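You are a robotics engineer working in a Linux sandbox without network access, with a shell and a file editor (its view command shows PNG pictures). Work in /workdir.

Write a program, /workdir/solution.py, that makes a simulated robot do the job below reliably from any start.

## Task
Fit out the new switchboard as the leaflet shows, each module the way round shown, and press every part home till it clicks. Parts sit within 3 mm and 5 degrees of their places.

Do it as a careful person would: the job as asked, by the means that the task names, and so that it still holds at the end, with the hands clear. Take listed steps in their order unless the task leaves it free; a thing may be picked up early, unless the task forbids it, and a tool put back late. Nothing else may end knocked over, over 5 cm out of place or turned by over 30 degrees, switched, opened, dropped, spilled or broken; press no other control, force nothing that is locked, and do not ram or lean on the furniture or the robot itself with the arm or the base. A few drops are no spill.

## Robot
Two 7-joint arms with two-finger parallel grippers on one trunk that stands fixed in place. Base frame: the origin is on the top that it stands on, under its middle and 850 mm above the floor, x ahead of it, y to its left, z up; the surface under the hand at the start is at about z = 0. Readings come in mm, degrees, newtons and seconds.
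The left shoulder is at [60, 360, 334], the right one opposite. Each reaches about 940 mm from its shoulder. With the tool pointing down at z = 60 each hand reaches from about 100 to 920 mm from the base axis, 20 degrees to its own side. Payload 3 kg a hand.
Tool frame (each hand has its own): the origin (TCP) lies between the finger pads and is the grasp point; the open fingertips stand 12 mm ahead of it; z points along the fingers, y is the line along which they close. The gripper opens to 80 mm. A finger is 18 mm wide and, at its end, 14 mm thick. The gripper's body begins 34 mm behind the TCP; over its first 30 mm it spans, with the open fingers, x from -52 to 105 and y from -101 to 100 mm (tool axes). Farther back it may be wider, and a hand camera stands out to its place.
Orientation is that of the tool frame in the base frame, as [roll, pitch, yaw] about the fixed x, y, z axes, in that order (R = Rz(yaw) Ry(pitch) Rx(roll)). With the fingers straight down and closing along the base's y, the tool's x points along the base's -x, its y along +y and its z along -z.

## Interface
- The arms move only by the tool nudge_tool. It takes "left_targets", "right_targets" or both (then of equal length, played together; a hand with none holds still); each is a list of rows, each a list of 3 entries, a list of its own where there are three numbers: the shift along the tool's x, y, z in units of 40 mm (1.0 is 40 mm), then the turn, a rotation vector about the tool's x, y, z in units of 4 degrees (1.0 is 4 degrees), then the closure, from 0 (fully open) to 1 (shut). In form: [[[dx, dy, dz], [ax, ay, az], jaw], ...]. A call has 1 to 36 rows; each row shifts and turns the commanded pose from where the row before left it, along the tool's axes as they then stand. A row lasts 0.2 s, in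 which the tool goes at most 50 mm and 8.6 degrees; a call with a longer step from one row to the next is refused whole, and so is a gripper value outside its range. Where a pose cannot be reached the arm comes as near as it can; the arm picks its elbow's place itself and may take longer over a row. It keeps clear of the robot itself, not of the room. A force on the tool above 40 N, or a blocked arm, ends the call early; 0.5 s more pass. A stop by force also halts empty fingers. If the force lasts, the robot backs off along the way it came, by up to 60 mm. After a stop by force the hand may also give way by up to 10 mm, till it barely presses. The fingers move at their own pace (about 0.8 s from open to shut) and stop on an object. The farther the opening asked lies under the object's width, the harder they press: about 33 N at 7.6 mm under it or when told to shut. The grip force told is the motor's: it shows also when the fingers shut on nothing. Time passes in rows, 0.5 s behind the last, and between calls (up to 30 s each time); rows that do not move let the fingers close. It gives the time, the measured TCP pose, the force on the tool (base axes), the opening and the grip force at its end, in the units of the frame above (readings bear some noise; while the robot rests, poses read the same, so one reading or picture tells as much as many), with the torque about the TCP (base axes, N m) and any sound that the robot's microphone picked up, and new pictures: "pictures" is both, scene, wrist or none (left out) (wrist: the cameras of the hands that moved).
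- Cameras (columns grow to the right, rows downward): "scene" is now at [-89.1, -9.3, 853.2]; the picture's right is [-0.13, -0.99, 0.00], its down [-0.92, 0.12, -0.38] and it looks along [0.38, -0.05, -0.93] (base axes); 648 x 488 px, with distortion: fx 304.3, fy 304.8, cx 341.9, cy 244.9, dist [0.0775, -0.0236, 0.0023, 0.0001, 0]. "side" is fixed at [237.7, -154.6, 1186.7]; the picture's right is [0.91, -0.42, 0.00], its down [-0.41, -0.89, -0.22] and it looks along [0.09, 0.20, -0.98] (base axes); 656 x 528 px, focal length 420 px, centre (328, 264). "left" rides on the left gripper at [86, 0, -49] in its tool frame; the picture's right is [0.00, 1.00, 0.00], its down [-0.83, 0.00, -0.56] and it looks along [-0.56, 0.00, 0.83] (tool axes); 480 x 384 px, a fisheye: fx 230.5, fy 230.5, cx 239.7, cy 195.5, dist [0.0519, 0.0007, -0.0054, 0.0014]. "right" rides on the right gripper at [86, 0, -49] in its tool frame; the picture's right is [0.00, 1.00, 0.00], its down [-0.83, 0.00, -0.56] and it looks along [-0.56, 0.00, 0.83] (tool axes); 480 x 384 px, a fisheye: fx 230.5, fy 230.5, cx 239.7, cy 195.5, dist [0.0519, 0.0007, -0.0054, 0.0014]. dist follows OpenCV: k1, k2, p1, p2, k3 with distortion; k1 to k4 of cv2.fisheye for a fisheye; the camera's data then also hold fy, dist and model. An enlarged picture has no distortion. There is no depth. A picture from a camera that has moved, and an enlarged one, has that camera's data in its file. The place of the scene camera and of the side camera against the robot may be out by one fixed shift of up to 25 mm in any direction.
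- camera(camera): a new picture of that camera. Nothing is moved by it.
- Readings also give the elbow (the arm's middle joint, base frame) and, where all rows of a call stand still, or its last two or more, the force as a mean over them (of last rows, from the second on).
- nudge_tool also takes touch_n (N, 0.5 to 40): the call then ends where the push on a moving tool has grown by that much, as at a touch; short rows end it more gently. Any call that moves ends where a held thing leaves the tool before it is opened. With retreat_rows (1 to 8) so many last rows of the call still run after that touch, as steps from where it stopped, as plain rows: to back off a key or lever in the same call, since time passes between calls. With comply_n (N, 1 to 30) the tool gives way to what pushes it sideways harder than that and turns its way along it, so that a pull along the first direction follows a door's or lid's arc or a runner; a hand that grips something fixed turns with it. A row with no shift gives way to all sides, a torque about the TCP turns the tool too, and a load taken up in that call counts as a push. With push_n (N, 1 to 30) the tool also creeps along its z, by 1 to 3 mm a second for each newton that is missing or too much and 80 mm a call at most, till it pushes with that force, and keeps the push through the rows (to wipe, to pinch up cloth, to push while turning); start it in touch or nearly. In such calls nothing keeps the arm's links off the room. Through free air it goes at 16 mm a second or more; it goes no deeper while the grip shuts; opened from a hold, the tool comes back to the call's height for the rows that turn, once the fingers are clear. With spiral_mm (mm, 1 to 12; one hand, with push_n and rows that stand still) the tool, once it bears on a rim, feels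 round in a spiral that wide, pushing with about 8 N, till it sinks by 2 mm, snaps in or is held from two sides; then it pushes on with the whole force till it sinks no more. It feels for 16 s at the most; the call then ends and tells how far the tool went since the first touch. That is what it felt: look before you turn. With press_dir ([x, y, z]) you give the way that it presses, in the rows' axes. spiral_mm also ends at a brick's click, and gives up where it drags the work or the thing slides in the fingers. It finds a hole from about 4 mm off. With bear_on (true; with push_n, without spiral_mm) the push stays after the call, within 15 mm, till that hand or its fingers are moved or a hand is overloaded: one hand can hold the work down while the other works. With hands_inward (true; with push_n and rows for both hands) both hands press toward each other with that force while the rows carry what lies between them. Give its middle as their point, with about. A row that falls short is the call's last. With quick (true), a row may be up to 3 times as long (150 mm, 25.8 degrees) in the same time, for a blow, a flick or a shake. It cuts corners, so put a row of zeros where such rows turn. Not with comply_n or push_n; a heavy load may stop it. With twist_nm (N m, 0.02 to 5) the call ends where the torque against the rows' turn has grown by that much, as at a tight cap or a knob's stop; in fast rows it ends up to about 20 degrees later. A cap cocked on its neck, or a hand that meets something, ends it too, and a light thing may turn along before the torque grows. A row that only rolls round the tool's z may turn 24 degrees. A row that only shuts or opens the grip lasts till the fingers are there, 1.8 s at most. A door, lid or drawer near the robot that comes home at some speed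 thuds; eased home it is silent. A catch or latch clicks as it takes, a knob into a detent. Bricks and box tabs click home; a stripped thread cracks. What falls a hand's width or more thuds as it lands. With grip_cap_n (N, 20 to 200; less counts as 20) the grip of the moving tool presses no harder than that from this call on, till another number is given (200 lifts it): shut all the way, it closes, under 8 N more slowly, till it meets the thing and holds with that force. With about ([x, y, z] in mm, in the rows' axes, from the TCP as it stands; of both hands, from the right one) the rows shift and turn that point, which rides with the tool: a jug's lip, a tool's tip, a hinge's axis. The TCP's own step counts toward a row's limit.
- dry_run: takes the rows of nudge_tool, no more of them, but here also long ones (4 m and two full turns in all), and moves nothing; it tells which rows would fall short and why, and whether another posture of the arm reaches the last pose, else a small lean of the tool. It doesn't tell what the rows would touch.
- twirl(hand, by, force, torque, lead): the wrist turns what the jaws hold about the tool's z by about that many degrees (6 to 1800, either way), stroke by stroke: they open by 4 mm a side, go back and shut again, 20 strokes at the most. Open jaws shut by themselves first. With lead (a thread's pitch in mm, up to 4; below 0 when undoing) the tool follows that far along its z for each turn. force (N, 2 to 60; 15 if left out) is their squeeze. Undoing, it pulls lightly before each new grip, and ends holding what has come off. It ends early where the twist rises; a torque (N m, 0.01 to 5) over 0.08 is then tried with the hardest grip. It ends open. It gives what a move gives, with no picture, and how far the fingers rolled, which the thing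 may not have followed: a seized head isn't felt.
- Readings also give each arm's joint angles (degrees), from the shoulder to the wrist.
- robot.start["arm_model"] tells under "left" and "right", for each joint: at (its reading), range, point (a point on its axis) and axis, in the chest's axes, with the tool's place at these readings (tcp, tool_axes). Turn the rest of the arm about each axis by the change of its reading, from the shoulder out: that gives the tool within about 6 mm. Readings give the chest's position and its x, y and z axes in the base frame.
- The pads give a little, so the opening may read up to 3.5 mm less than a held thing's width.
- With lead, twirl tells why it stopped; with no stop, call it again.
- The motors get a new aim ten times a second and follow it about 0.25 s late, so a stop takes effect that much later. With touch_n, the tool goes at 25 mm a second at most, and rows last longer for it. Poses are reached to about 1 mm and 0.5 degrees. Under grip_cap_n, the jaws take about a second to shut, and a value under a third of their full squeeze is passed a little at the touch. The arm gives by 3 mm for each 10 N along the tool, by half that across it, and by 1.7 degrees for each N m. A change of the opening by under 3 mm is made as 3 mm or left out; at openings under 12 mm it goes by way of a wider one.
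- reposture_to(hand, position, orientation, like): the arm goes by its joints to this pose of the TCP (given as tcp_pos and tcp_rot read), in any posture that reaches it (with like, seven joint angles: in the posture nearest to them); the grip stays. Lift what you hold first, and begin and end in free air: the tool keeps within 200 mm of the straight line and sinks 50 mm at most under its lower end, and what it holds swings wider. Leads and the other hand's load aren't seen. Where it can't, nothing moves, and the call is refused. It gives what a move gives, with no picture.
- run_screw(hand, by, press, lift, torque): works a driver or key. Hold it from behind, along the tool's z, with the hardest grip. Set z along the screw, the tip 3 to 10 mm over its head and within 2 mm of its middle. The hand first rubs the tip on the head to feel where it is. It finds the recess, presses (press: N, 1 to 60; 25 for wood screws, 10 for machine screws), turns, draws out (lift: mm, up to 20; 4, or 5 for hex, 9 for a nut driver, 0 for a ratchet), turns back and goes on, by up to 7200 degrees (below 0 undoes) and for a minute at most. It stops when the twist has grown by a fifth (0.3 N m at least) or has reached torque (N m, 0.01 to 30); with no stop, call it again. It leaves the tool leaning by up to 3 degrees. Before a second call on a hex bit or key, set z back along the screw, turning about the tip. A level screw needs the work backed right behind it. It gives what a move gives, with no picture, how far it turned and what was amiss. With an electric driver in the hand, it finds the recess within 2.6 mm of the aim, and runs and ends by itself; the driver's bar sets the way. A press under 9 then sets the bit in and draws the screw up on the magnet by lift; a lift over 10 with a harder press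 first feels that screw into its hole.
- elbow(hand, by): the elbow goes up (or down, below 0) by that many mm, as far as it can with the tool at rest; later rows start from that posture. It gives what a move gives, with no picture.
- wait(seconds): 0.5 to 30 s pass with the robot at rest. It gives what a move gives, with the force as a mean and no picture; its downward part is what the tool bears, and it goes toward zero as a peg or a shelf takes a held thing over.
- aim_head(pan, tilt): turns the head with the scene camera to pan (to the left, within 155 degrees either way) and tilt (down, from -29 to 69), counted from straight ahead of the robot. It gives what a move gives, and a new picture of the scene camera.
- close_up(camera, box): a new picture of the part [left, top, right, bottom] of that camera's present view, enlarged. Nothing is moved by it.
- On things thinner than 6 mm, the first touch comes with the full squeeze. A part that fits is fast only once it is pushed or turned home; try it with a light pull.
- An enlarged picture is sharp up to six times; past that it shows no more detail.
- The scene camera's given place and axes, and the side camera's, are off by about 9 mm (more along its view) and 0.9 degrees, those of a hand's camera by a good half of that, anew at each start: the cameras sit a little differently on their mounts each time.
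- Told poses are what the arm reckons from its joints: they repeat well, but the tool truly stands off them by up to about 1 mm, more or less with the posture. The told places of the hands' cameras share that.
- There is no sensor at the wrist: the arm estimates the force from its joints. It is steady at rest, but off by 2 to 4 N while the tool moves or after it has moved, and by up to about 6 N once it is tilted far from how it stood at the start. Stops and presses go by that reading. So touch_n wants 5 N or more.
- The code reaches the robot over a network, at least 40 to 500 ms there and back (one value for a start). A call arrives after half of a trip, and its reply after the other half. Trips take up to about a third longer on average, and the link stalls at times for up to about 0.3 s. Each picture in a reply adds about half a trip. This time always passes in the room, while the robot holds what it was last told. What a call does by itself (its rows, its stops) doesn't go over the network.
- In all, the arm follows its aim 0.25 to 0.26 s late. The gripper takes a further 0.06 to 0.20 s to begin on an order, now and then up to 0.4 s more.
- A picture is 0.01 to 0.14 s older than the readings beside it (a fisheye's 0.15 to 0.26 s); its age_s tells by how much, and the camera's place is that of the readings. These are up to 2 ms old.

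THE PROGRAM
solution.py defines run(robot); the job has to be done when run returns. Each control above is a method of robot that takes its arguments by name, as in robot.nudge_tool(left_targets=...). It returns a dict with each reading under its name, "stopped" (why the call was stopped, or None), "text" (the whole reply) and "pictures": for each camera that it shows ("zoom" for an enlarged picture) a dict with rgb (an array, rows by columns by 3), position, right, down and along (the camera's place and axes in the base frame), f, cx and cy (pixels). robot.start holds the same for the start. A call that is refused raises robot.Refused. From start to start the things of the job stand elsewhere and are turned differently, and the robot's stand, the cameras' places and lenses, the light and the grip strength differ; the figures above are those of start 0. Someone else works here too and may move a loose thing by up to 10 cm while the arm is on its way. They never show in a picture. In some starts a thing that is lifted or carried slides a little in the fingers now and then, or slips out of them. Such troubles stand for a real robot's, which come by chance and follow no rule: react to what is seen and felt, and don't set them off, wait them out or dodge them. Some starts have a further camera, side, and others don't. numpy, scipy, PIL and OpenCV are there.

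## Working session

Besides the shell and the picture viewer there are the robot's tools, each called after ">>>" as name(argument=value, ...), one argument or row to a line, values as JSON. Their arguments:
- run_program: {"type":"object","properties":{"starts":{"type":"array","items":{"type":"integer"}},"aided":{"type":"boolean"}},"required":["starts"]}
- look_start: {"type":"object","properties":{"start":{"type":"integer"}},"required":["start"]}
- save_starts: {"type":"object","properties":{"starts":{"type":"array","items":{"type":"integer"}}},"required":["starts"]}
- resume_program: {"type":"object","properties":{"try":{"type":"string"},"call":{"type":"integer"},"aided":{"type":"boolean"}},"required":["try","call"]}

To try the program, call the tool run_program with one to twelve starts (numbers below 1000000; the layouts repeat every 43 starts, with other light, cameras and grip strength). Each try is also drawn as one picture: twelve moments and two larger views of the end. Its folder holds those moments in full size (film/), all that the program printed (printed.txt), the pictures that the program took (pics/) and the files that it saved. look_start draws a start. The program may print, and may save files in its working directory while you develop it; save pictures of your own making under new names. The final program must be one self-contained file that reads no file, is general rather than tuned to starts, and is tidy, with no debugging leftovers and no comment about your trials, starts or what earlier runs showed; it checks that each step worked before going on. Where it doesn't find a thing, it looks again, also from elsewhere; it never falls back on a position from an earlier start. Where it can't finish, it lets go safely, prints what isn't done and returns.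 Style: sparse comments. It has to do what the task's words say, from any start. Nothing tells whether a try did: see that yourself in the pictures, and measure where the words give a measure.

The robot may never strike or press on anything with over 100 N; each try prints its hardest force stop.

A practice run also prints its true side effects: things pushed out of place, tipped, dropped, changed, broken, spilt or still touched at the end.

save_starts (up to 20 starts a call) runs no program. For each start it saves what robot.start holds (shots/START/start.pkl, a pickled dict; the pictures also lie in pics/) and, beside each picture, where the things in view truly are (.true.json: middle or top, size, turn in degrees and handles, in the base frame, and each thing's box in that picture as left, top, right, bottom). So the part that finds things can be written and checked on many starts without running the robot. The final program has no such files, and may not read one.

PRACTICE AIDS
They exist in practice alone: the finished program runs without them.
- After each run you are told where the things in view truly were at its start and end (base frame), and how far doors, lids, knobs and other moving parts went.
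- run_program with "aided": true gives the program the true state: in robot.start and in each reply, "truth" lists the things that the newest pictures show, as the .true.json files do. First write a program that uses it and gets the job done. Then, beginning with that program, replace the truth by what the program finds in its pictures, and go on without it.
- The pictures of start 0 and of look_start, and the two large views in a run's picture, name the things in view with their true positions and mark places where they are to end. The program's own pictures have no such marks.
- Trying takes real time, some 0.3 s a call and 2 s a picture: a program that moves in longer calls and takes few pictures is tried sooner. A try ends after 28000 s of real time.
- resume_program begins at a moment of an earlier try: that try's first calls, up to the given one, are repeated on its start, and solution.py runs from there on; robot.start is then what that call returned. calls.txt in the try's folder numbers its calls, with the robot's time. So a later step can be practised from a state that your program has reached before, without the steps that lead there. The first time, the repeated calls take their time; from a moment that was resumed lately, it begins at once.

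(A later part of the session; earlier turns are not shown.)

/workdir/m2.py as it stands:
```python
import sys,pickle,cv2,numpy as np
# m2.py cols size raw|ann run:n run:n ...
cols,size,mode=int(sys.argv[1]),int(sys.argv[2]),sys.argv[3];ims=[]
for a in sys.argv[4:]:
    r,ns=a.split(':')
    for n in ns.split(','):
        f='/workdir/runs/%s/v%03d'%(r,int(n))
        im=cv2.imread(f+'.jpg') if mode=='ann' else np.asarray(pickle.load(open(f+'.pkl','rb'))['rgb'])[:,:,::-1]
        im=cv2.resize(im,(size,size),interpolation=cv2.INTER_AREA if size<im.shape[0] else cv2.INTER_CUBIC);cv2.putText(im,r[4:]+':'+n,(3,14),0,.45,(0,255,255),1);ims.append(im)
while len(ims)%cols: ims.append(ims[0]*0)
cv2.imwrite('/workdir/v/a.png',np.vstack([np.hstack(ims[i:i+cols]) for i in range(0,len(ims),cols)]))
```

>>> run_program(
  starts=[10,17,18,19,20,21,22,2],
)

```text
start 10: the program ran to its end; ended at 1622 s after 735 calls; force stops 0; side effects: none; picture: runs/027_start10/film.png
truly, at the start (base frame, mm): switchboard case middle [253.0, 13.0, 18.0], turned 146.0 degrees; black rocker middle [233.0, 347.0, 23.0], turned -91.0 degrees; black rocker middle [234.0, 427.0, 23.0], turned -91.0 degrees; blue bell push middle [232.0, 227.0, 23.0], turned -91.0 degrees; blank module middle [232.0, 307.0, 21.0], turned -91.0 degrees; fan regulator middle [307.0, 327.0, 25.0], turned -91.0 degrees; white outlet module middle [306.0, 247.0, 21.0], turned -91.0 degrees; black rocker middle [232.0, 267.0, 23.0], turned -91.0 degrees; red lamp rocker middle [233.0, 387.0, 23.0], turned -91.0 degrees; grey outlet module middle [307.0, 407.0, 21.0], turned -91.0 degrees; black fan knob middle [373.0, 326.0, 12.0], turned -91.0 degrees; green safety cap middle [373.0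, 406.0, 17.0], turned -91.0 degrees; cover plate middle [283.0, -383.0, 20.0], turned -82.0 degrees; orange safety cap middle [372.0, 246.0, 17.0], turned -91.0 degrees; sink light switch middle [638.0, 350.0, 268.0], turned to -7.0 degrees (shut -7.0, open 7.0); ceiling light switch middle [638.0, 374.0, 265.0], turned to 7.0 degrees (shut -7.0, open 7.0)
truly, at the end (base frame, mm): switchboard case middle [252.0, 11.0, 18.0], turned 146.0 degrees; black rocker middle [280.0, 31.0, 31.0], turned 146.0 degrees; black rocker middle [280.0, -48.0, 31.0], turned 146.0 degrees; blue bell push middle [244.0, -22.0, 31.0], turned 145.0 degrees; blank module middle [225.0, -10.0, 29.0], turned 145.0 degrees; fan regulator middle [197.0, 10.0, 33.0], turned 145.0 degrees; white outlet module middle [308.0, 12.0, 29.0], turned 146.0 degrees; black rocker middle [262.0, -35.0, 31.0], turned 146.0 degrees; red lamp rocker middle [261.0, 43.0, 31.0], turned 146.0 degrees; grey outlet module middle [233.0, 63.0, 29.0], turned 146.0 degrees; black fan knob middle [373.0, 326.0, 12.0], turned -91.0 degrees; green safety cap middle [373.0, 406.0, 17.0], turned -91.0 degrees; cover plate middle [251.0, 11.0, 46.0], turned 146.0 degrees; orange safety cap middle [372.0, 246.0, 17.0], turned -91.0 degrees; kettle lid middle [421.0, -710.0, 185.0], turned to -0.0 degrees (shut 0.0, open 80.0); ceiling light switch middle [638.0, 374.0, 265.0], turned to 7.0 degrees (shut -7.0, open 7.0)
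truly, parts that move: sink light switch turns from -7 (shut) to 7 (open) degrees: -7 at the start, -7 to -7 on the way, -7 at the end; ceiling light switch turns from -7 (shut) to 7 (open) degrees: 7 at the start, 7 to 7 on the way, 7 at the end; right socket switch turns from -7 (shut) to 7 (open) degrees: -7 at the start, -7 to -7 on the way, -7 at the end; kettle lid turns from 0 (shut) to 80 (open) degrees: -0 at the start, -0 to -0 on the way, -0 at the end; kettle switch turns from 0 (shut) to 12 (open) degrees: -0 at the start, -0 to -0 on the way, -0 at the end
install: the case is not where it was
install: the case is nowhere to be seen
install: the case is nowhere to be seen
install: the case is nowhere to be seen
install: the case is nowhere to be seen
install: the case is nowhere to be seen
install: the case is nowhere to be seen
Not fitted: cover plate, knob, green cap, orange cap

start 17: the program ran to its end; ended at 1022 s after 772 calls; force stops 4, the hardest at 42 N; side effects: none; picture: runs/027_start17/film.png
truly, at the start (base frame, mm): switchboard case middle [240.0, -10.0, 18.0], turned 143.0 degrees; black rocker middle [239.0, 335.0, 23.0], turned -90.0 degrees; black rocker middle [239.0, 415.0, 23.0], turned -90.0 degrees; blue bell push middle [239.0, 215.0, 23.0], turned -90.0 degrees; blank module middle [239.0, 295.0, 21.0], turned -90.0 degrees; fan regulator middle [313.0, 315.0, 25.0], turned -90.0 degrees; white outlet module middle [313.0, 235.0, 21.0], turned -90.0 degrees; black rocker middle [239.0, 255.0, 23.0], turned -90.0 degrees; red lamp rocker middle [239.0, 375.0, 23.0], turned -90.0 degrees; grey outlet module middle [313.0, 395.0, 21.0], turned -90.0 degrees; black fan knob middle [379.0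, 315.0, 12.0], turned -90.0 degrees; green safety cap middle [379.0, 395.0, 17.0], turned -90.0 degrees; cover plate middle [291.0, -350.0, 20.0], turned -97.0 degrees; orange safety cap middle [379.0, 235.0, 17.0], turned -90.0 degrees; sink light switch middle [638.0, 350.0, 268.0], turned to -7.0 degrees (shut -7.0, open 7.0); ceiling light switch middle [638.0, 374.0, 265.0], turned to 7.0 degrees (shut -7.0, open 7.0)
truly, at the end (base frame, mm): switchboard case middle [243.0, -8.0, 18.0], turned 143.0 degrees; black rocker middle [272.0, 11.0, 31.0], turned 142.0 degrees; black rocker middle [250.0, -54.0, 31.0], turned 143.0 degrees; blue bell push middle [232.0, -40.0, 31.0], turned 142.0 degrees; blank module middle [215.0, -26.0, 29.0], turned 142.0 degrees; fan regulator middle [188.0, -6.0, 33.0], turned 142.0 degrees; white outlet module middle [298.0, -10.0, 29.0], turned 142.0 degrees; black rocker middle [268.0, -67.0, 31.0], turned 144.0 degrees; red lamp rocker middle [254.0, 24.0, 31.0], turned 142.0 degrees; grey outlet module middle [227.0, 45.0, 29.0], turned 142.0 degrees; black fan knob middle [379.0, 315.0, 12.0], turned -90.0 degrees; green safety cap middle [379.0, 395.0, 17.0], turned -90.0 degrees; cover plate middle [243.0, -7.0, 46.0], turned 142.0 degrees; orange safety cap middle [379.0, 235.0, 17.0], turned -90.0 degrees; kettle lid middle [454.0, -753.0, 185.0], turned to -0.0 degrees (shut 0.0, open 80.0); ceiling light switch middle [638.0, 374.0, 265.0], turned to 7.0 degrees (shut -7.0, open 7.0)
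truly, parts that move: sink light switch turns from -7 (shut) to 7 (open) degrees: -7 at the start, -7 to -7 on the way, -7 at the end; ceiling light switch turns from -7 (shut) to 7 (open) degrees: 7 at the start, 7 to 7 on the way, 7 at the end; right socket switch turns from -7 (shut) to 7 (open) degrees: -7 at the start, -7 to -7 on the way, -7 at the end; left socket switch turns from -7 (shut) to 7 (open) degrees: -7 at the start, -7 to -7 on the way, -7 at the end; kettle lid turns from 0 (shut) to 80 (open) degrees: -0 at the start, -0 to -0 on the way, -0 at the end
install: the grey outlet is not between the fingers
install: the cover plate has not clicked home
install: the cover plate has not clicked home
install: the cover plate has not clicked home
install: the cover plate has not clicked home
install: the cover plate has not clicked home
install: the cover plate has not clicked home
install: the cover plate has not clicked home
Not fitted: cover plate, knob, green cap, orange cap

start 18: the program ran to its end; ended at 993 s after 714 calls; force stops 0; side effects: none; picture: runs/027_start18/film.png
truly, at the start (base frame, mm): switchboard case middle [246.0, -85.0, 18.0], turned 121.0 degrees; black rocker middle [242.0, 348.0, 23.0], turned -92.0 degrees; black rocker middle [244.0, 428.0, 23.0], turned -92.0 degrees; blue bell push middle [238.0, 228.0, 23.0], turned -92.0 degrees; blank module middle [241.0, 308.0, 21.0], turned -92.0 degrees; fan regulator middle [309.0, 319.0, 25.0], turned -101.0 degrees; white outlet module middle [313.0, 246.0, 21.0], turned -92.0 degrees; black rocker middle [240.0, 268.0, 23.0], turned -92.0 degrees; red lamp rocker middle [243.0, 388.0, 23.0], turned -92.0 degrees; grey outlet module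 middle [321.0, 396.0, 21.0], turned -102.0 degrees; black fan knob middle [381.0, 324.0, 12.0], turned -92.0 degrees; green safety cap middle [383.0, 404.0, 17.0], turned -92.0 degrees; cover plate middle [316.0, -387.0, 20.0], turned -83.0 degrees; orange safety cap middle [379.0, 244.0, 17.0], turned -92.0 degrees; sink light switch middle [638.0, 350.0, 268.0], turned to -7.0 degrees (shut -7.0, open 7.0); right socket switch middle [638.0, 294.0, 211.0], turned to -7.0 degrees (shut -7.0, open 7.0)
truly, at the end (base frame, mm): switchboard case middle [246.0, -87.0, 18.0], turned 121.0 degrees; black rocker middle [279.0, -80.0, 31.0], turned 120.0 degrees; black rocker middle [235.0, -133.0, 31.0], turned 121.0 degrees; blue bell push middle [223.0, -113.0, 31.0], turned 121.0 degrees; blank module middle [213.0, -94.0, 30.0], turned 121.0 degrees; fan regulator middle [195.0, -65.0, 33.0], turned 121.0 degrees; white outlet module middle [296.0, -109.0, 29.0], turned 121.0 degrees; black rocker middle [247.0, -152.0, 31.0], turned 121.0 degrees; red lamp rocker middle [267.0, -61.0, 31.0], turned 121.0 degrees; grey outlet module middle [250.0, -32.0, 29.0], turned 121.0 degrees; black fan knob middle [195.0, -65.0, 53.0], turned 120.0 degrees; green safety cap middle [296.0, -109.0, 50.0], turned 121.0 degrees; cover plate middle [246.0, -87.0, 40.0], turned 121.0 degrees; orange safety cap middle [250.0, -32.0, 50.0], turned 121.0 degrees; ceiling light switch middle [638.0, 374.0, 265.0], turned to 7.0 degrees (shut -7.0, open 7.0); sink light switch middle [638.0, 350.0, 268.0], turned to -7.0 degrees (shut -7.0, open 7.0)
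truly, parts that move: sink light switch turns from -7 (shut) to 7 (open) degrees: -7 at the start, -7 to -7 on the way, -7 at the end; right socket switch turns from -7 (shut) to 7 (open) degrees: -7 at the start, -7 to -7 on the way, -7 at the end; kettle lid turns from 0 (shut) to 80 (open) degrees: -0 at the start, -0 to -0 on the way, -0 at the end; ceiling light switch turns from -7 (shut) to 7 (open) degrees: 7 at the start, 7 to 7 on the way, 7 at the end
Every part has clicked home.

start 19: the program ran to its end; ended at 1221 s after 717 calls; force stops 0; side effects: none; picture: runs/027_start19/film.png
truly, at the start (base frame, mm): switchboard case middle [251.0, 46.0, 18.0], turned 170.0 degrees; black rocker middle [239.0, 385.0, 23.0], turned -90.0 degrees; black rocker middle [239.0, 465.0, 23.0], turned -90.0 degrees; blue bell push middle [239.0, 265.0, 23.0], turned -90.0 degrees; blank module middle [239.0, 345.0, 21.0], turned -90.0 degrees; fan regulator middle [313.0, 365.0, 25.0], turned -90.0 degrees; white outlet module middle [313.0, 285.0, 21.0], turned -90.0 degrees; black rocker middle [239.0, 305.0, 23.0], turned -90.0 degrees; red lamp rocker middle [239.0, 425.0, 23.0], turned -90.0 degrees; grey outlet module middle [313.0, 445.0, 21.0], turned -90.0 degrees; black fan knob middle [379.0, 365.0, 12.0], turned -90.0 degrees; green safety cap middle [379.0, 445.0, 17.0], turned -90.0 degrees; cover plate middle [263.0, -269.0, 20.0], turned -80.0 degrees; orange safety cap middle [379.0, 285.0, 17.0], turned -90.0 degrees; switchboard leaflet middle [537.0, 39.0, 133.0], turned -90.0 degrees; ceiling light switch middle [638.0, 424.0, 265.0], turned to 7.0 degrees (shut -7.0, open 7.0)
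truly, at the end (base frame, mm): switchboard case middle [252.0, 43.0, 18.0], turned 169.0 degrees; black rocker middle [279.0, 5.0, 31.0], turned 169.0 degrees; black rocker middle [301.0, 1.0, 31.0], turned 169.0 degrees; blue bell push middle [257.0, 9.0, 31.0], turned 168.0 degrees; blank module middle [235.0, 14.0, 29.0], turned 169.0 degrees; fan regulator middle [202.0, 20.0, 33.0], turned 169.0 degrees; white outlet module middle [302.0, 66.0, 29.0], turned 169.0 degrees; black rocker middle [269.0, 72.0, 31.0], turned 169.0 degrees; red lamp rocker middle [247.0, 76.0, 31.0], turned 169.0 degrees; grey outlet module middle [213.0, 83.0, 29.0], turned 169.0 degrees; black fan knob middle [202.0, 20.0, 53.0], turned 170.0 degrees; green safety cap middle [302.0, 66.0, 50.0], turned 169.0 degrees; cover plate middle [252.0, 43.0, 40.0], turned 169.0 degrees; orange safety cap middle [213.0, 83.0, 50.0], turned 169.0 degrees; kettle lid middle [451.0, -699.0, 185.0], turned to -0.0 degrees (shut 0.0, open 80.0); ceiling light switch middle [638.0, 424.0, 265.0], turned to 7.0 degrees (shut -7.0, open 7.0)
truly, parts that move: ceiling light switch turns from -7 (shut) to 7 (open) degrees: 7 at the start, 7 to 7 on the way, 7 at the end; sink light switch turns from -7 (shut) to 7 (open) degrees: -7 at the start, -7 to -7 on the way, -7 at the end; right socket switch turns from -7 (shut) to 7 (open) degrees: -7 at the start, -7 to -7 on the way, -7 at the end; kettle lid turns from 0 (shut) to 80 (open) degrees: -0 at the start, -0 to -0 on the way, -0 at the end
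install: the case is not where it was
Every part has clicked home.

start 20: the program ran to its end; ended at 1216 s after 728 calls; force stops 0; side effects: none; picture: runs/027_start20/film.png
truly, at the start (base frame, mm): switchboard case middle [232.0, -27.0, 18.0], turned 43.0 degrees; black rocker middle [226.0, 326.0, 23.0], turned -88.0 degrees; black rocker middle [223.0, 406.0, 23.0], turned -88.0 degrees; blue bell push middle [231.0, 207.0, 23.0], turned -88.0 degrees; blank module middle [228.0, 287.0, 21.0], turned -88.0 degrees; fan regulator middle [301.0, 309.0, 25.0], turned -88.0 degrees; white outlet module middle [304.0, 229.0, 21.0], turned -88.0 degrees; black rocker middle [230.0, 247.0, 23.0], turned -88.0 degrees; red lamp rocker middle [225.0, 366.0, 23.0], turned -88.0 degrees; grey outlet module middle [298.0, 389.0, 21.0], turned -88.0 degrees; black fan knob middle [367.0, 312.0, 12.0], turned -88.0 degrees; green safety cap middle [364.0, 392.0, 17.0], turned -88.0 degrees; cover plate middle [290.0, -383.0, 20.0], turned -87.0 degrees; orange safety cap middle [370.0, 232.0, 17.0], turned -88.0 degrees; ceiling light switch middle [638.0, 374.0, 265.0], turned to 7.0 degrees (shut -7.0, open 7.0); sink light switch middle [638.0, 350.0, 268.0], turned to -7.0 degrees (shut -7.0, open 7.0)
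truly, at the end (base frame, mm): switchboard case middle [232.0, -27.0, 18.0], turned 43.0 degrees; black rocker middle [226.0, 326.0, 23.0], turned -88.0 degrees; black rocker middle [169.0, -41.0, 31.0], turned 43.0 degrees; blue bell push middle [180.0, 104.0, 11.0], turned 58.0 degrees; blank module middle [228.0, 287.0, 21.0], turned -88.0 degrees; fan regulator middle [301.0, 309.0, 25.0], turned -88.0 degrees; white outlet module middle [304.0, 229.0, 21.0], turned -88.0 degrees; black rocker middle [186.0, -27.0, 31.0], turned 43.0 degrees; red lamp rocker middle [225.0, 366.0, 23.0], turned -88.0 degrees; grey outlet module middle [298.0, 389.0, 21.0], turned -88.0 degrees; black fan knob middle [367.0, 312.0, 12.0], turned -88.0 degrees; green safety cap middle [364.0, 392.0, 17.0], turned -88.0 degrees; cover plate middle [290.0, -383.0, 20.0], turned -87.0 degrees; orange safety cap middle [370.0, 232.0, 17.0], turned -88.0 degrees; ceiling light switch middle [638.0, 374.0, 265.0], turned to 7.0 degrees (shut -7.0, open 7.0); sink light switch middle [638.0, 350.0, 268.0], turned to -7.0 degrees (shut -7.0, open 7.0)
truly, parts that move: ceiling light switch turns from -7 (shut) to 7 (open) degrees: 7 at the start, 7 to 7 on the way, 7 at the end; sink light switch turns from -7 (shut) to 7 (open) degrees: -7 at the start, -7 to -7 on the way, -7 at the end; right socket switch turns from -7 (shut) to 7 (open) degrees: -7 at the start, -7 to -7 on the way, -7 at the end; left socket switch turns from -7 (shut) to 7 (open) degrees: -7 at the start, -7 to -7 on the way, -7 at the end; kettle lid turns from 0 (shut) to 80 (open) degrees: -0 at the start, -0 to -0 on the way, -0 at the end
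install: the part slipped out of the fingers
install: no blue bell push is to be seen within reach
install: no blue bell push is to be seen within reach
install: no blue bell push is to be seen within reach
install: no blue bell push is to be seen within reach
install: no blue bell push is to be seen within reach
install: no blue bell push is to be seen within reach
Not fitted: blue bell push, blank module, fan regulator, white outlet, black rocker, red lamp rocker, grey outlet, cover plate, knob, green cap, orange cap

start 21: the program ran to its end; ended at 939 s after 647 calls; force stops 0; side effects: none; picture: runs/027_start21/film.png
truly, at the start (base frame, mm): switchboard case middle [279.0, -99.0, 18.0], turned 101.0 degrees; black rocker middle [240.0, 328.0, 23.0], turned -89.0 degrees; black rocker middle [238.0, 408.0, 23.0], turned -89.0 degrees; blue bell push middle [243.0, 208.0, 23.0], turned -89.0 degrees; blank module middle [241.0, 288.0, 21.0], turned -89.0 degrees; fan regulator middle [329.0, 307.0, 25.0], turned -88.0 degrees; white outlet module middle [316.0, 230.0, 21.0], turned -89.0 degrees; black rocker middle [242.0, 248.0, 23.0], turned -89.0 degrees; red lamp rocker middle [239.0, 368.0, 23.0], turned -89.0 degrees; grey outlet module middle [313.0, 390.0, 21.0], turned -89.0 degrees; black fan knob middle [381.0, 311.0, 12.0], turned -89.0 degrees; green safety cap middle [379.0, 391.0, 17.0], turned -89.0 degrees; cover plate middle [286.0, -393.0, 20.0], turned -91.0 degrees; orange safety cap middle [382.0, 231.0, 17.0], turned -89.0 degrees; sink light switch middle [638.0, 350.0, 268.0], turned to -7.0 degrees (shut -7.0, open 7.0); switchboard leaflet middle [512.0, -82.0, 133.0], turned -89.0 degrees
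truly, at the end (base frame, mm): switchboard case middle [278.0, -99.0, 18.0], turned 100.0 degrees; black rocker middle [312.0, -105.0, 31.0], turned 100.0 degrees; black rocker middle [253.0, -138.0, 31.0], turned 100.0 degrees; blue bell push middle [249.0, -116.0, 31.0], turned 101.0 degrees; blank module middle [246.0, -94.0, 29.0], turned 100.0 degrees; fan regulator middle [239.0, -61.0, 33.0], turned 100.0 degrees; white outlet module middle [318.0, -138.0, 29.0], turned 100.0 degrees; black rocker middle [257.0, -161.0, 31.0], turned 100.0 degrees; red lamp rocker middle [308.0, -83.0, 31.0], turned 100.0 degrees; grey outlet module middle [302.0, -49.0, 29.0], turned 100.0 degrees; black fan knob middle [239.0, -61.0, 53.0], turned 100.0 degrees; green safety cap middle [318.0, -138.0, 50.0], turned 100.0 degrees; cover plate middle [278.0, -99.0, 40.0], turned 101.0 degrees; orange safety cap middle [302.0, -49.0, 50.0], turned 100.0 degrees; ceiling light switch middle [638.0, 374.0, 265.0], turned to 7.0 degrees (shut -7.0, open 7.0); kettle lid middle [426.0, -792.0, 185.0], turned to -0.0 degrees (shut 0.0, open 80.0)
truly, parts that move: sink light switch turns from -7 (shut) to 7 (open) degrees: -7 at the start, -7 to -7 on the way, -7 at the end; ceiling light switch turns from -7 (shut) to 7 (open) degrees: 7 at the start, 7 to 7 on the way, 7 at the end; right socket switch turns from -7 (shut) to 7 (open) degrees: -7 at the start, -7 to -7 on the way, -7 at the end; left socket switch turns from -7 (shut) to 7 (open) degrees: -7 at the start, -7 to -7 on the way, -7 at the end; kettle lid turns from 0 (shut) to 80 (open) degrees: -0 at the start, -0 to -0 on the way, -0 at the end
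Every part has clicked home.

start 22: the program ran to its end; ended at 1855 s after 1200 calls; force stops 1, the hardest at 40 N; side effects: none; picture: runs/027_start22/film.png
truly, at the start (base frame, mm): switchboard case middle [270.0, 21.0, 18.0], turned -47.0 degrees; black rocker middle [239.0, 335.0, 23.0], turned -90.0 degrees; black rocker middle [239.0, 415.0, 23.0], turned -90.0 degrees; blue bell push middle [239.0, 215.0, 23.0], turned -90.0 degrees; blank module middle [239.0, 295.0, 21.0], turned -90.0 degrees; fan regulator middle [313.0, 315.0, 25.0], turned -90.0 degrees; white outlet module middle [305.0, 230.0, 21.0], turned -5.0 degrees; black rocker middle [239.0, 255.0, 23.0], turned -90.0 degrees; red lamp rocker middle [239.0, 375.0, 23.0], turned -90.0 degrees; grey outlet module middle [305.0, 401.0, 21.0], turned 16.0 degrees; black fan knob middle [379.0, 315.0, 12.0], turned -90.0 degrees; green safety cap middle [379.0, 395.0, 17.0], turned -90.0 degrees; cover plate middle [292.0, -380.0, 20.0], turned -103.0 degrees; orange safety cap middle [379.0, 235.0, 17.0], turned -90.0 degrees; ceiling light switch middle [638.0, 374.0, 265.0], turned to 7.0 degrees (shut -7.0, open 7.0); sink light switch middle [638.0, 350.0, 268.0], turned to -7.0 degrees (shut -7.0, open 7.0)
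truly, at the end (base frame, mm): switchboard case middle [273.0, 21.0, 18.0], turned -47.0 degrees; black rocker middle [242.0, 8.0, 31.0], turned -47.0 degrees; black rocker middle [274.0, 68.0, 31.0], turned -47.0 degrees; blue bell push middle [289.0, 52.0, 31.0], turned -47.0 degrees; blank module middle [304.0, 35.0, 29.0], turned -47.0 degrees; fan regulator middle [327.0, 10.0, 33.0], turned -47.0 degrees; white outlet module middle [219.0, 32.0, 29.0], turned -47.0 degrees; black rocker middle [258.0, 85.0, 31.0], turned -47.0 degrees; red lamp rocker middle [257.0, -9.0, 31.0], turned -47.0 degrees; grey outlet module middle [280.0, -33.0, 29.0], turned -47.0 degrees; black fan knob middle [379.0, 315.0, 12.0], turned -90.0 degrees; green safety cap middle [379.0, 395.0, 17.0], turned -90.0 degrees; cover plate middle [273.0, 21.0, 40.0], turned -47.0 degrees; orange safety cap middle [379.0, 235.0, 17.0], turned -90.0 degrees; kettle lid middle [467.0, -709.0, 185.0], turned to -0.0 degrees (shut 0.0, open 80.0); ceiling light switch middle [638.0, 374.0, 265.0], turned to 7.0 degrees (shut -7.0, open 7.0)
truly, parts that move: ceiling light switch turns from -7 (shut) to 7 (open) degrees: 7 at the start, 7 to 7 on the way, 7 at the end; sink light switch turns from -7 (shut) to 7 (open) degrees: -7 at the start, -7 to -7 on the way, -7 at the end; right socket switch turns from -7 (shut) to 7 (open) degrees: -7 at the start, -7 to -7 on the way, -7 at the end; kettle lid turns from 0 (shut) to 80 (open) degrees: -0 at the start, -0 to -0 on the way, -0 at the end
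install: the left arm finds no way to [201. 391.  70.]
install: the left arm finds no way to [201. 391.  70.]
install: the left arm finds no way to [201. 391.  70.]
install: the left arm finds no way to [201. 391.  70.]
install: the left arm finds no way to [201. 391.  70.]
install: the left arm finds no way to [201. 391.  70.]
install: the left arm finds no way to [201. 391.  70.]
Not fitted: knob, green cap, orange cap

start 2: the program ran to its end; ended at 1289 s after 680 calls; force stops 0; side effects: none; picture: runs/027_start2/film.png
truly, at the start (base frame, mm): switchboard case middle [219.0, 32.0, 18.0], turned -115.0 degrees; black rocker middle [239.0, 385.0, 23.0], turned -90.0 degrees; black rocker middle [239.0, 465.0, 23.0], turned -90.0 degrees; blue bell push middle [239.0, 265.0, 23.0], turned -90.0 degrees; blank module middle [239.0, 345.0, 21.0], turned -90.0 degrees; fan regulator middle [313.0, 365.0, 25.0], turned -90.0 degrees; white outlet module middle [313.0, 285.0, 21.0], turned -90.0 degrees; black rocker middle [239.0, 305.0, 23.0], turned -90.0 degrees; red lamp rocker middle [239.0, 425.0, 23.0], turned -90.0 degrees; grey outlet module middle [313.0, 445.0, 21.0], turned -90.0 degrees; black fan knob middle [379.0, 365.0, 12.0], turned -90.0 degrees; green safety cap middle [379.0, 445.0, 17.0], turned -90.0 degrees; cover plate middle [250.0, -337.0, 20.0], turned -96.0 degrees; orange safety cap middle [379.0, 285.0, 17.0], turned -90.0 degrees; ceiling light switch middle [638.0, 424.0, 265.0], turned to 7.0 degrees (shut -7.0, open 7.0); sink light switch middle [638.0, 400.0, 268.0], turned to -7.0 degrees (shut -7.0, open 7.0)
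truly, at the end (base frame, mm): switchboard case middle [222.0, 31.0, 18.0], turned -115.0 degrees; black rocker middle [266.0, 47.0, 31.0], turned -114.0 degrees; black rocker middle [276.0, 68.0, 32.0], turned -115.0 degrees; blue bell push middle [257.0, 27.0, 31.0], turned -115.0 degrees; blank module middle [247.0, 7.0, 29.0], turned -115.0 degrees; fan regulator middle [232.0, -24.0, 33.0], turned -116.0 degrees; white outlet module middle [213.0, 85.0, 29.0], turned -115.0 degrees; black rocker middle [199.0, 54.0, 31.0], turned -115.0 degrees; red lamp rocker middle [189.0, 34.0, 31.0], turned -115.0 degrees; grey outlet module middle [174.0, 4.0, 29.0], turned -115.0 degrees; black fan knob middle [232.0, -24.0, 53.0], turned -115.0 degrees; green safety cap middle [213.0, 85.0, 50.0], turned -115.0 degrees; cover plate middle [222.0, 31.0, 40.0], turned -115.0 degrees; orange safety cap middle [174.0, 4.0, 50.0], turned -116.0 degrees; ceiling light switch middle [638.0, 424.0, 265.0], turned to 7.0 degrees (shut -7.0, open 7.0); kettle lid middle [479.0, -668.0, 185.0], turned to -0.0 degrees (shut 0.0, open 80.0)
truly, parts that move: ceiling light switch turns from -7 (shut) to 7 (open) degrees: 7 at the start, 7 to 7 on the way, 7 at the end; sink light switch turns from -7 (shut) to 7 (open) degrees: -7 at the start, -7 to -7 on the way, -7 at the end; right socket switch turns from -7 (shut) to 7 (open) degrees: -7 at the start, -7 to -7 on the way, -7 at the end; kettle lid turns from 0 (shut) to 80 (open) degrees: -0 at the start, -0 to -0 on the way, -0 at the end
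Every part has clicked home.
```

```bash
cd /workdir; for s in 10 17; do echo "## $s"; sed -n '/===== cover/,$p' runs/027_start$s/log.txt | grep -v REFUSED | cut -c1-200 | head -26; done; for s in 18 19 21 22 2; do echo "## $s"; sed -n '/===== cover/,/===== knob/p' runs/027_start$s/log.txt | grep -E "close|held|^case|reached|inspect|press|PRINT" | cut -c1-150; done
```

```text
## 10
===== cover plate t 635.1 call 423
[v035] [v036] [v037] calib [  2.91   1.72  12.38   0.41  -0.09  -0.1  252.54  10.65 145.38] [0.55, 0.63, 0.58] 0.3535612283337129
[v038] [v039] close cover plate [ 283.04 -382.47   16.  ] -82.5 sup 0.79 ev 91 cost 225 hold 0
  lower end [ 0.11 -0.31  0.4 ] [-0.1  1.3  0.8]
  gripped 16.6 36.5
  -- over t 762.4 call 489
[v040] held [ 2.48  0.23  0.04 -0.27  2.64  0.33] 0.83 0.83
case [0.91 0.11 0.27] 0.46
  lower end [ 0.  -0.4  0.4] [-0.7  1.   1.8]
  reached 7.6 of 7.2
  -- placed t 769.9 call 495
[v041] inspect [-0.02  0.47  5.46  0.07  2.81 -0.23] 0.87
case [-0.83  0.23 -0.1 ] 0.4
PRINT install: the case is not where it was
[v042] find case [(array([247.89,  11.32,  -3.7 ]), 145, 0.18), (array([248.03,  11.51,  -3.55]), -35, -0.1), (array([289.68, -17.39,   6.29]), -35, 0.03), (array([283.23, -13.77,  -3.9 ]), 145, -0.18
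[v043] find case [(array([255.78,  10.77,   1.6 ]), 145, 0.2), (array([244.57,  13.07,  -7.63]), -35, -0.12), (array([281.42, -12.35,  -7.89]), -36, 0.01), (array([284.88, -14.28,   4.14]), 145, -0.13
[v044] find case [(array([ 371.57, -103.62,   -6.84]), -35, -0.21), (array([ 378.  , -104.8 ,    8.23]), 143, -0.23)]
[v045] find case [(array([253.15,  11.56,   1.15]), 145, 0.27), (array([242.  ,   5.7 ,  -7.51]), -36, -0.16), (array([229.01,  19.48,  -5.24]), 146, -0.07), (array([237.79,  24.69,   4.28]), -37, -0.
[v046] find case [(array([251.15,   8.01,   1.53]), 146, 0.21), (array([250.05,  10.68,   2.78]), -35, -0.11), (array([284.51, -18.63,   5.47]), -35, 0.1), (array([288.07, -14.15,  -1.88]), 145, -0.1)
[v047] find case [(array([252.37,  11.31,  -1.15]), 145, 0.24), (array([247.22,  10.45,  -1.28]), -35, -0.14), (array([291.74, -17.39,   8.6 ]), -35, 0.04), (array([286.35, -13.4 ,  -1.39]), 145, -0.1
[v048] find case []
[v049] find case [(array([251.8 ,  11.1 ,  -0.68]), 145, 0.32), (array([255.18,  10.45,   3.59]), -35, -0.18), (array([228.82,  18.  ,  -6.6 ]), 146, -0.05), (array([239.87,  26.74,   6.46]), -36, -0.
[v050] find case [(array([260.39,   4.62,  11.34]), 145, 0.22), (array([244.14,  13.08,  -8.34]), -35, -0.12), (array([281.76, -12.38,  -6.78]), -35, 0.02), (array([291.01, -14.18,   4.11]), 145, -0.1
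[v051] find case [(array([246.91,  14.7 ,  -6.48]), 145, 0.25), (array([262.61,   4.89,  12.08]), -35, -0.09), (array([276.86,  -4.23, -15.48]), -36, 0.02), (array([287.68, -10.98,   4.66]), 145, -0.0
[v052] find case [(array([ 386.91, -359.75,   -2.65]), 7, -0.39), (array([ 382.88, -358.53,   -4.27]), -173, -0.38), (array([ 353.13, -104.19,    2.02]), -35, -0.11), (array([ 360.43, -111.35,   17.46
[v053] find case [(array([252.46,  11.17,   0.28]), 145, 0.26), (array([251.52,   7.8 ,   3.01]), -34, -0.19), (array([234.18,  17.88,   0.54]), 146, -0.11), (array([234.01,  24.  ,   0.52]), -37, -0.
## 17
===== cover plate t 665.1 call 469
[v039] [v040] [v041] calib [  2.9   -1.1    6.86   0.33   0.2    0.06 240.27 -12.11 142.17] [0.63, 0.66, 0.65] 0.44718645668863394
[v042] [v043] close cover plate [ 290.93 -350.71   16.  ] 82.9 sup 0.84 ev 101 cost 287 hold 0
  lower end [ 0.35 -0.03  0.  ] [-0.3  0.3  0.5]
  gripped 16.7 29.5
  -- over t 773.1 call 527
[v044] held [-0.41  0.23 -0.38  0.02  0.23  0.2 ] 0.89 0.89
case [1.12 0.52 0.01] 0.54
[v045] held [-0.37  0.34 -0.39  0.08  0.25  0.26] 0.9 0.9
case [-1.98 -0.62 -0.49] 0.48
  lower end [ 0.2  -0.1   1.36] [-0.3  0.4  0.3]
  reached 8.8 of 7.4
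[v046] held [-0.46  0.3  -0.45  0.03  0.75  0.22] 0.88 0.89
case [1.32 0.61 1.02] 0.52
  lower end [-0.44  0.32  1.88] [0.5 0.3 4.5]
  reached 9.5 of 7.6
[v047] held [-0.47  0.32 -0.44  0.05  0.8   0.26] 0.89 0.89
case [-0.1   0.02 -0.49] 0.51
  lower end [ 0.1  -0.    0.38] [-0.7  0.1  2.8]
  reached 7.9 of 7.6
  -- placed t 790.3 call 545
[v048] inspect [ 1.06  0.43  5.8   0.16  2.84 -0.42] 0.8
case [-0.24  0.22 -0.26] 0.46
  lower end [-0.13 -0.06  8.29] [0.2 0.6 1.6]
  press 6.3/0 6.1/9 5.9/12 5.8/15 5.8/23 5.7/27 5.6/35 NO CLICK
  lower end [-0.13  0.34  8.19] [-0.6  0.2  2.2]
## 18
[v038] [v039] close cover plate [ 315.7 -387.6   16. ] -83.4 sup 0.44 ev 11 cost 130 hold 0
[v040] [v041] close cover plate [ 316.26 -386.54   16.  ] -83.3 sup 0.73 ev 57 cost 130 hold 0
[v042] close cover plate [ 316.08 -386.88   16.  ] 96.7 sup 0.63 ev 48 cost 130 hold 0
[v043] held [ 1.36 -0.14  1.66  0.52  6.28  0.35] 0.82 0.82
case [-0.34  0.76  0.31] 0.45
  reached 6.0 of 6.1
[v044] inspect [ 1.07  0.71  1.41 -0.19 -0.03 -0.05] 0.59
case [ 0.64  0.4  -0.22] 0.46
  press 1.3/-1 1.2/2 1.1/7 1.0/10 0.9/14 -0.1/17 CLICK
## 19
[v040] [v041] close cover plate [ 263.75 -269.12   16.  ] -80.5 sup 0.83 ev 97 cost 264 hold 0
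[v042] held [-0.15  0.13  0.32  0.21  0.21  0.22] 0.85 0.85
case [ 1.11  0.66 -0.53] 0.46
  reached 7.0 of 6.7
[v043] inspect [-1.3  -0.59  1.64 -0.21  0.06  0.25] 0.64
case [0.47 0.37 0.48] 0.46
  press 1.8/-0 1.8/2 1.6/7 1.5/11 1.4/16 1.3/19 0.3/20 CLICK
## 21
[v039] [v040] close cover plate [ 285.28 -393.45   16.  ] -90.9 sup 0.84 ev 92 cost 328 hold 0
[v041] held [ 0.66  0.21  0.13 -0.01  0.24 -0.09] 0.8 0.8
case [-1.43 -0.59  0.29] 0.56
[v042] held [ 0.67  0.25  0.14  0.02  0.26 -0.08] 0.81 0.81
case [0.65 0.66 0.17] 0.63
  reached 6.7 of 6.9
[v043] inspect [ 0.37 -0.02  1.97  0.04  0.19 -0.14] 0.66
case [ 0.    0.05 -0.32] 0.54
  press 3.4/-1 2.6/-1 0.9/-1 0.7/5 0.6/8 0.7/11 0.5/17 -0.5/18 CLICK
## 22
[v038] [v039] close cover plate [ 292.05 -379.56   16.  ] -103.4 sup 0.89 ev 107 cost 271 hold 0
[v040] held [-0.23 -0.25  0.22  0.08 -0.05  0.24] 0.83 0.83
case [-0.74  0.86  0.21] 0.52
  reached 6.7 of 6.8
[v041] inspect [-0.47 -0.26  1.84 -0.18 -0.16  0.12] 0.59
case [-0.08  0.03 -0.1 ] 0.53
  press 1.9/-0 1.8/3 1.7/7 1.6/9 1.5/14 0.5/15 CLICK
## 2
[v039] close cover plate [ 250.66 -337.72   16.  ] 83.8 sup 0.91 ev 114 cost 455 hold 180
[v040] held [ 0.34  0.1   0.13 -0.24  0.   -0.15] 0.89 0.89
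case [0.62 0.5  0.24] 0.56
  reached 10.1 of 8.9
[v041] inspect [-0.1   0.12  2.23 -0.1  -0.   -0.2 ] 0.72
case [0.06 0.32 0.43] 0.5
  press 1.7/0 1.6/3 1.5/8 1.4/11 1.3/16 1.2/20 0.4/21 CLICK
```

```bash
cd /workdir; sed -n '/===== knob/,$p' runs/027_start22/log.txt | grep -v REFUSED | cut -c1-200 | head -8; grep -m1 "^\[v005\]" runs/027_start22/log.txt | cut -c1-900; echo; sed -n '/===== blue/,$p' runs/027_start20/log.txt | cut -c1-200 | head -12; grep -E "held" runs/027_start20/log.txt; sed -n '/===== grey/,/===== cover/p' runs/027_start17/log.txt | cut -c1-200 | head -12; python3 m2.py 3 600 raw 027_start22:5,6,7 027_start20:16,19,17
```

```text
===== knob t 746.3 call 508
ESCAPE
ESCAPE
ESCAPE
ESCAPE
PRINT install: the left arm finds no way to [201. 391.  70.]
ESCAPE
ESCAPE
[v005] [v006] [v007] [('black rocker', [239.0, 415.0], -90, 0.61), ('red lamp rocker', [239.0, 374.0], -90, 0.6), ('green cap', [379.0, 395.0], -89, 0.52), ('grey outlet', [305.0, 401.0], 16, 0.49), ('black rocker', [240.0, 255.0], -90, 0.64), ('black rocker', [239.0, 335.0], -90, 0.62), ('blue bell push', [240.0, 215.0], -90, 0.57), ('fan regulator', [313.0, 316.0], -90, 0.63), ('white outlet', [306.0, 231.0], -5, 0.53), ('orange cap', [379.0, 236.0], -90, 0.52), ('blank module', [239.0, 295.0], -90, 0.75)]

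===== blue bell push t 176.7 call 124
[v014] close blue bell push [230.71 206.16   4.  ] -87.4 sup 0.79 ev 36 cost 120 hold 90
  lower end [-0.11  0.14  0.2 ] [-0.4  0.1 -0.5]
  gripped 21.1 34.0
PRINT install: the part slipped out of the fingers
[v015] [v016] [v017] [v018] [v019] [v020] [v021] [v022] [v023] [v024] [v025] [v026] [v027] [v028] [v029] [v030] [v031] [v032] PRINT install: no blue bell push is to be seen within reach
[v033] [v034] [v035] [v036] [v037] [v038] [v039] [v040] [v041] [v042] [v043] [v044] [v045] [v046] [v047] [v048] [v049] [v050] PRINT install: no blue bell push is to be seen within reach
[v051] [v052] [v053] [v054] [v055] [v056] [v057] [v058] [v059] [v060] [v061] [v062] [v063] [v064] [v065] [v066] [v067] [v068] PRINT install: no blue bell push is to be seen within reach
[v069] [v070] [v071] [v072] [v073] [v074] [v075] [v076] [v077] [v078] [v079] [v080] [v081] [v082] [v083] [v084] [v085] [v086] PRINT install: no blue bell push is to be seen within reach
[v087] [v088] [v089] [v090] [v091] [v092] [v093] [v094] [v095] [v096] [v097] [v098] [v099] [v100] [v101] [v102] [v103] [v104] PRINT install: no blue bell push is to be seen within reach
[v105] [v106] [v107] [v108] [v109] [v110] [v111] [v112] [v113] [v114] [v115] [v116] [v117] [v118] [v119] [v120] [v121] [v122] PRINT install: no blue bell push is to be seen within reach
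PRINT Not fitted: blue bell push, blank module, fan regulator, white outlet, black rocker, red lamp rocker, grey outlet, cover plate, knob, green cap, orange cap
[v009] held [-0.09  0.33 -0.47  0.03  9.11 -0.18] 0.66 0.66
[v012] held [ 0.19  0.39 -0.29  0.22 -0.17 -0.3 ] 0.67 0.67
===== grey outlet t 579.1 call 410
[v033] close grey outlet [312.65 395.41   4.  ] -89.8 sup 0.76 ev 33 cost 123 hold 0
  lower end [0.05 0.49 0.3 ] [-1.8 -3.3  0.2]
  gripped 0.0 22.4
PRINT install: the grey outlet is not between the fingers
[v034] close grey outlet [274.57 357.16   4.  ] -90.0 sup 0.60 ev 17 cost 167 hold 0
[v035] close grey outlet [273.86 357.28   4.  ] -89.8 sup 0.78 ev 34 cost 142 hold 0
  lower end [0.24 0.23 0.4 ] [-0.8 -2.   3.5]
  gripped 44.1 28.9
REFUSED [-18.  -8.  32. 171. 157.  -0. -52.] [272. 357.  91.]
  -- over t 643.7 call 450
[v036] held [ 1.09  0.27 -0.04  0.04 -0.05 -0.22] 0.74 0.74
```

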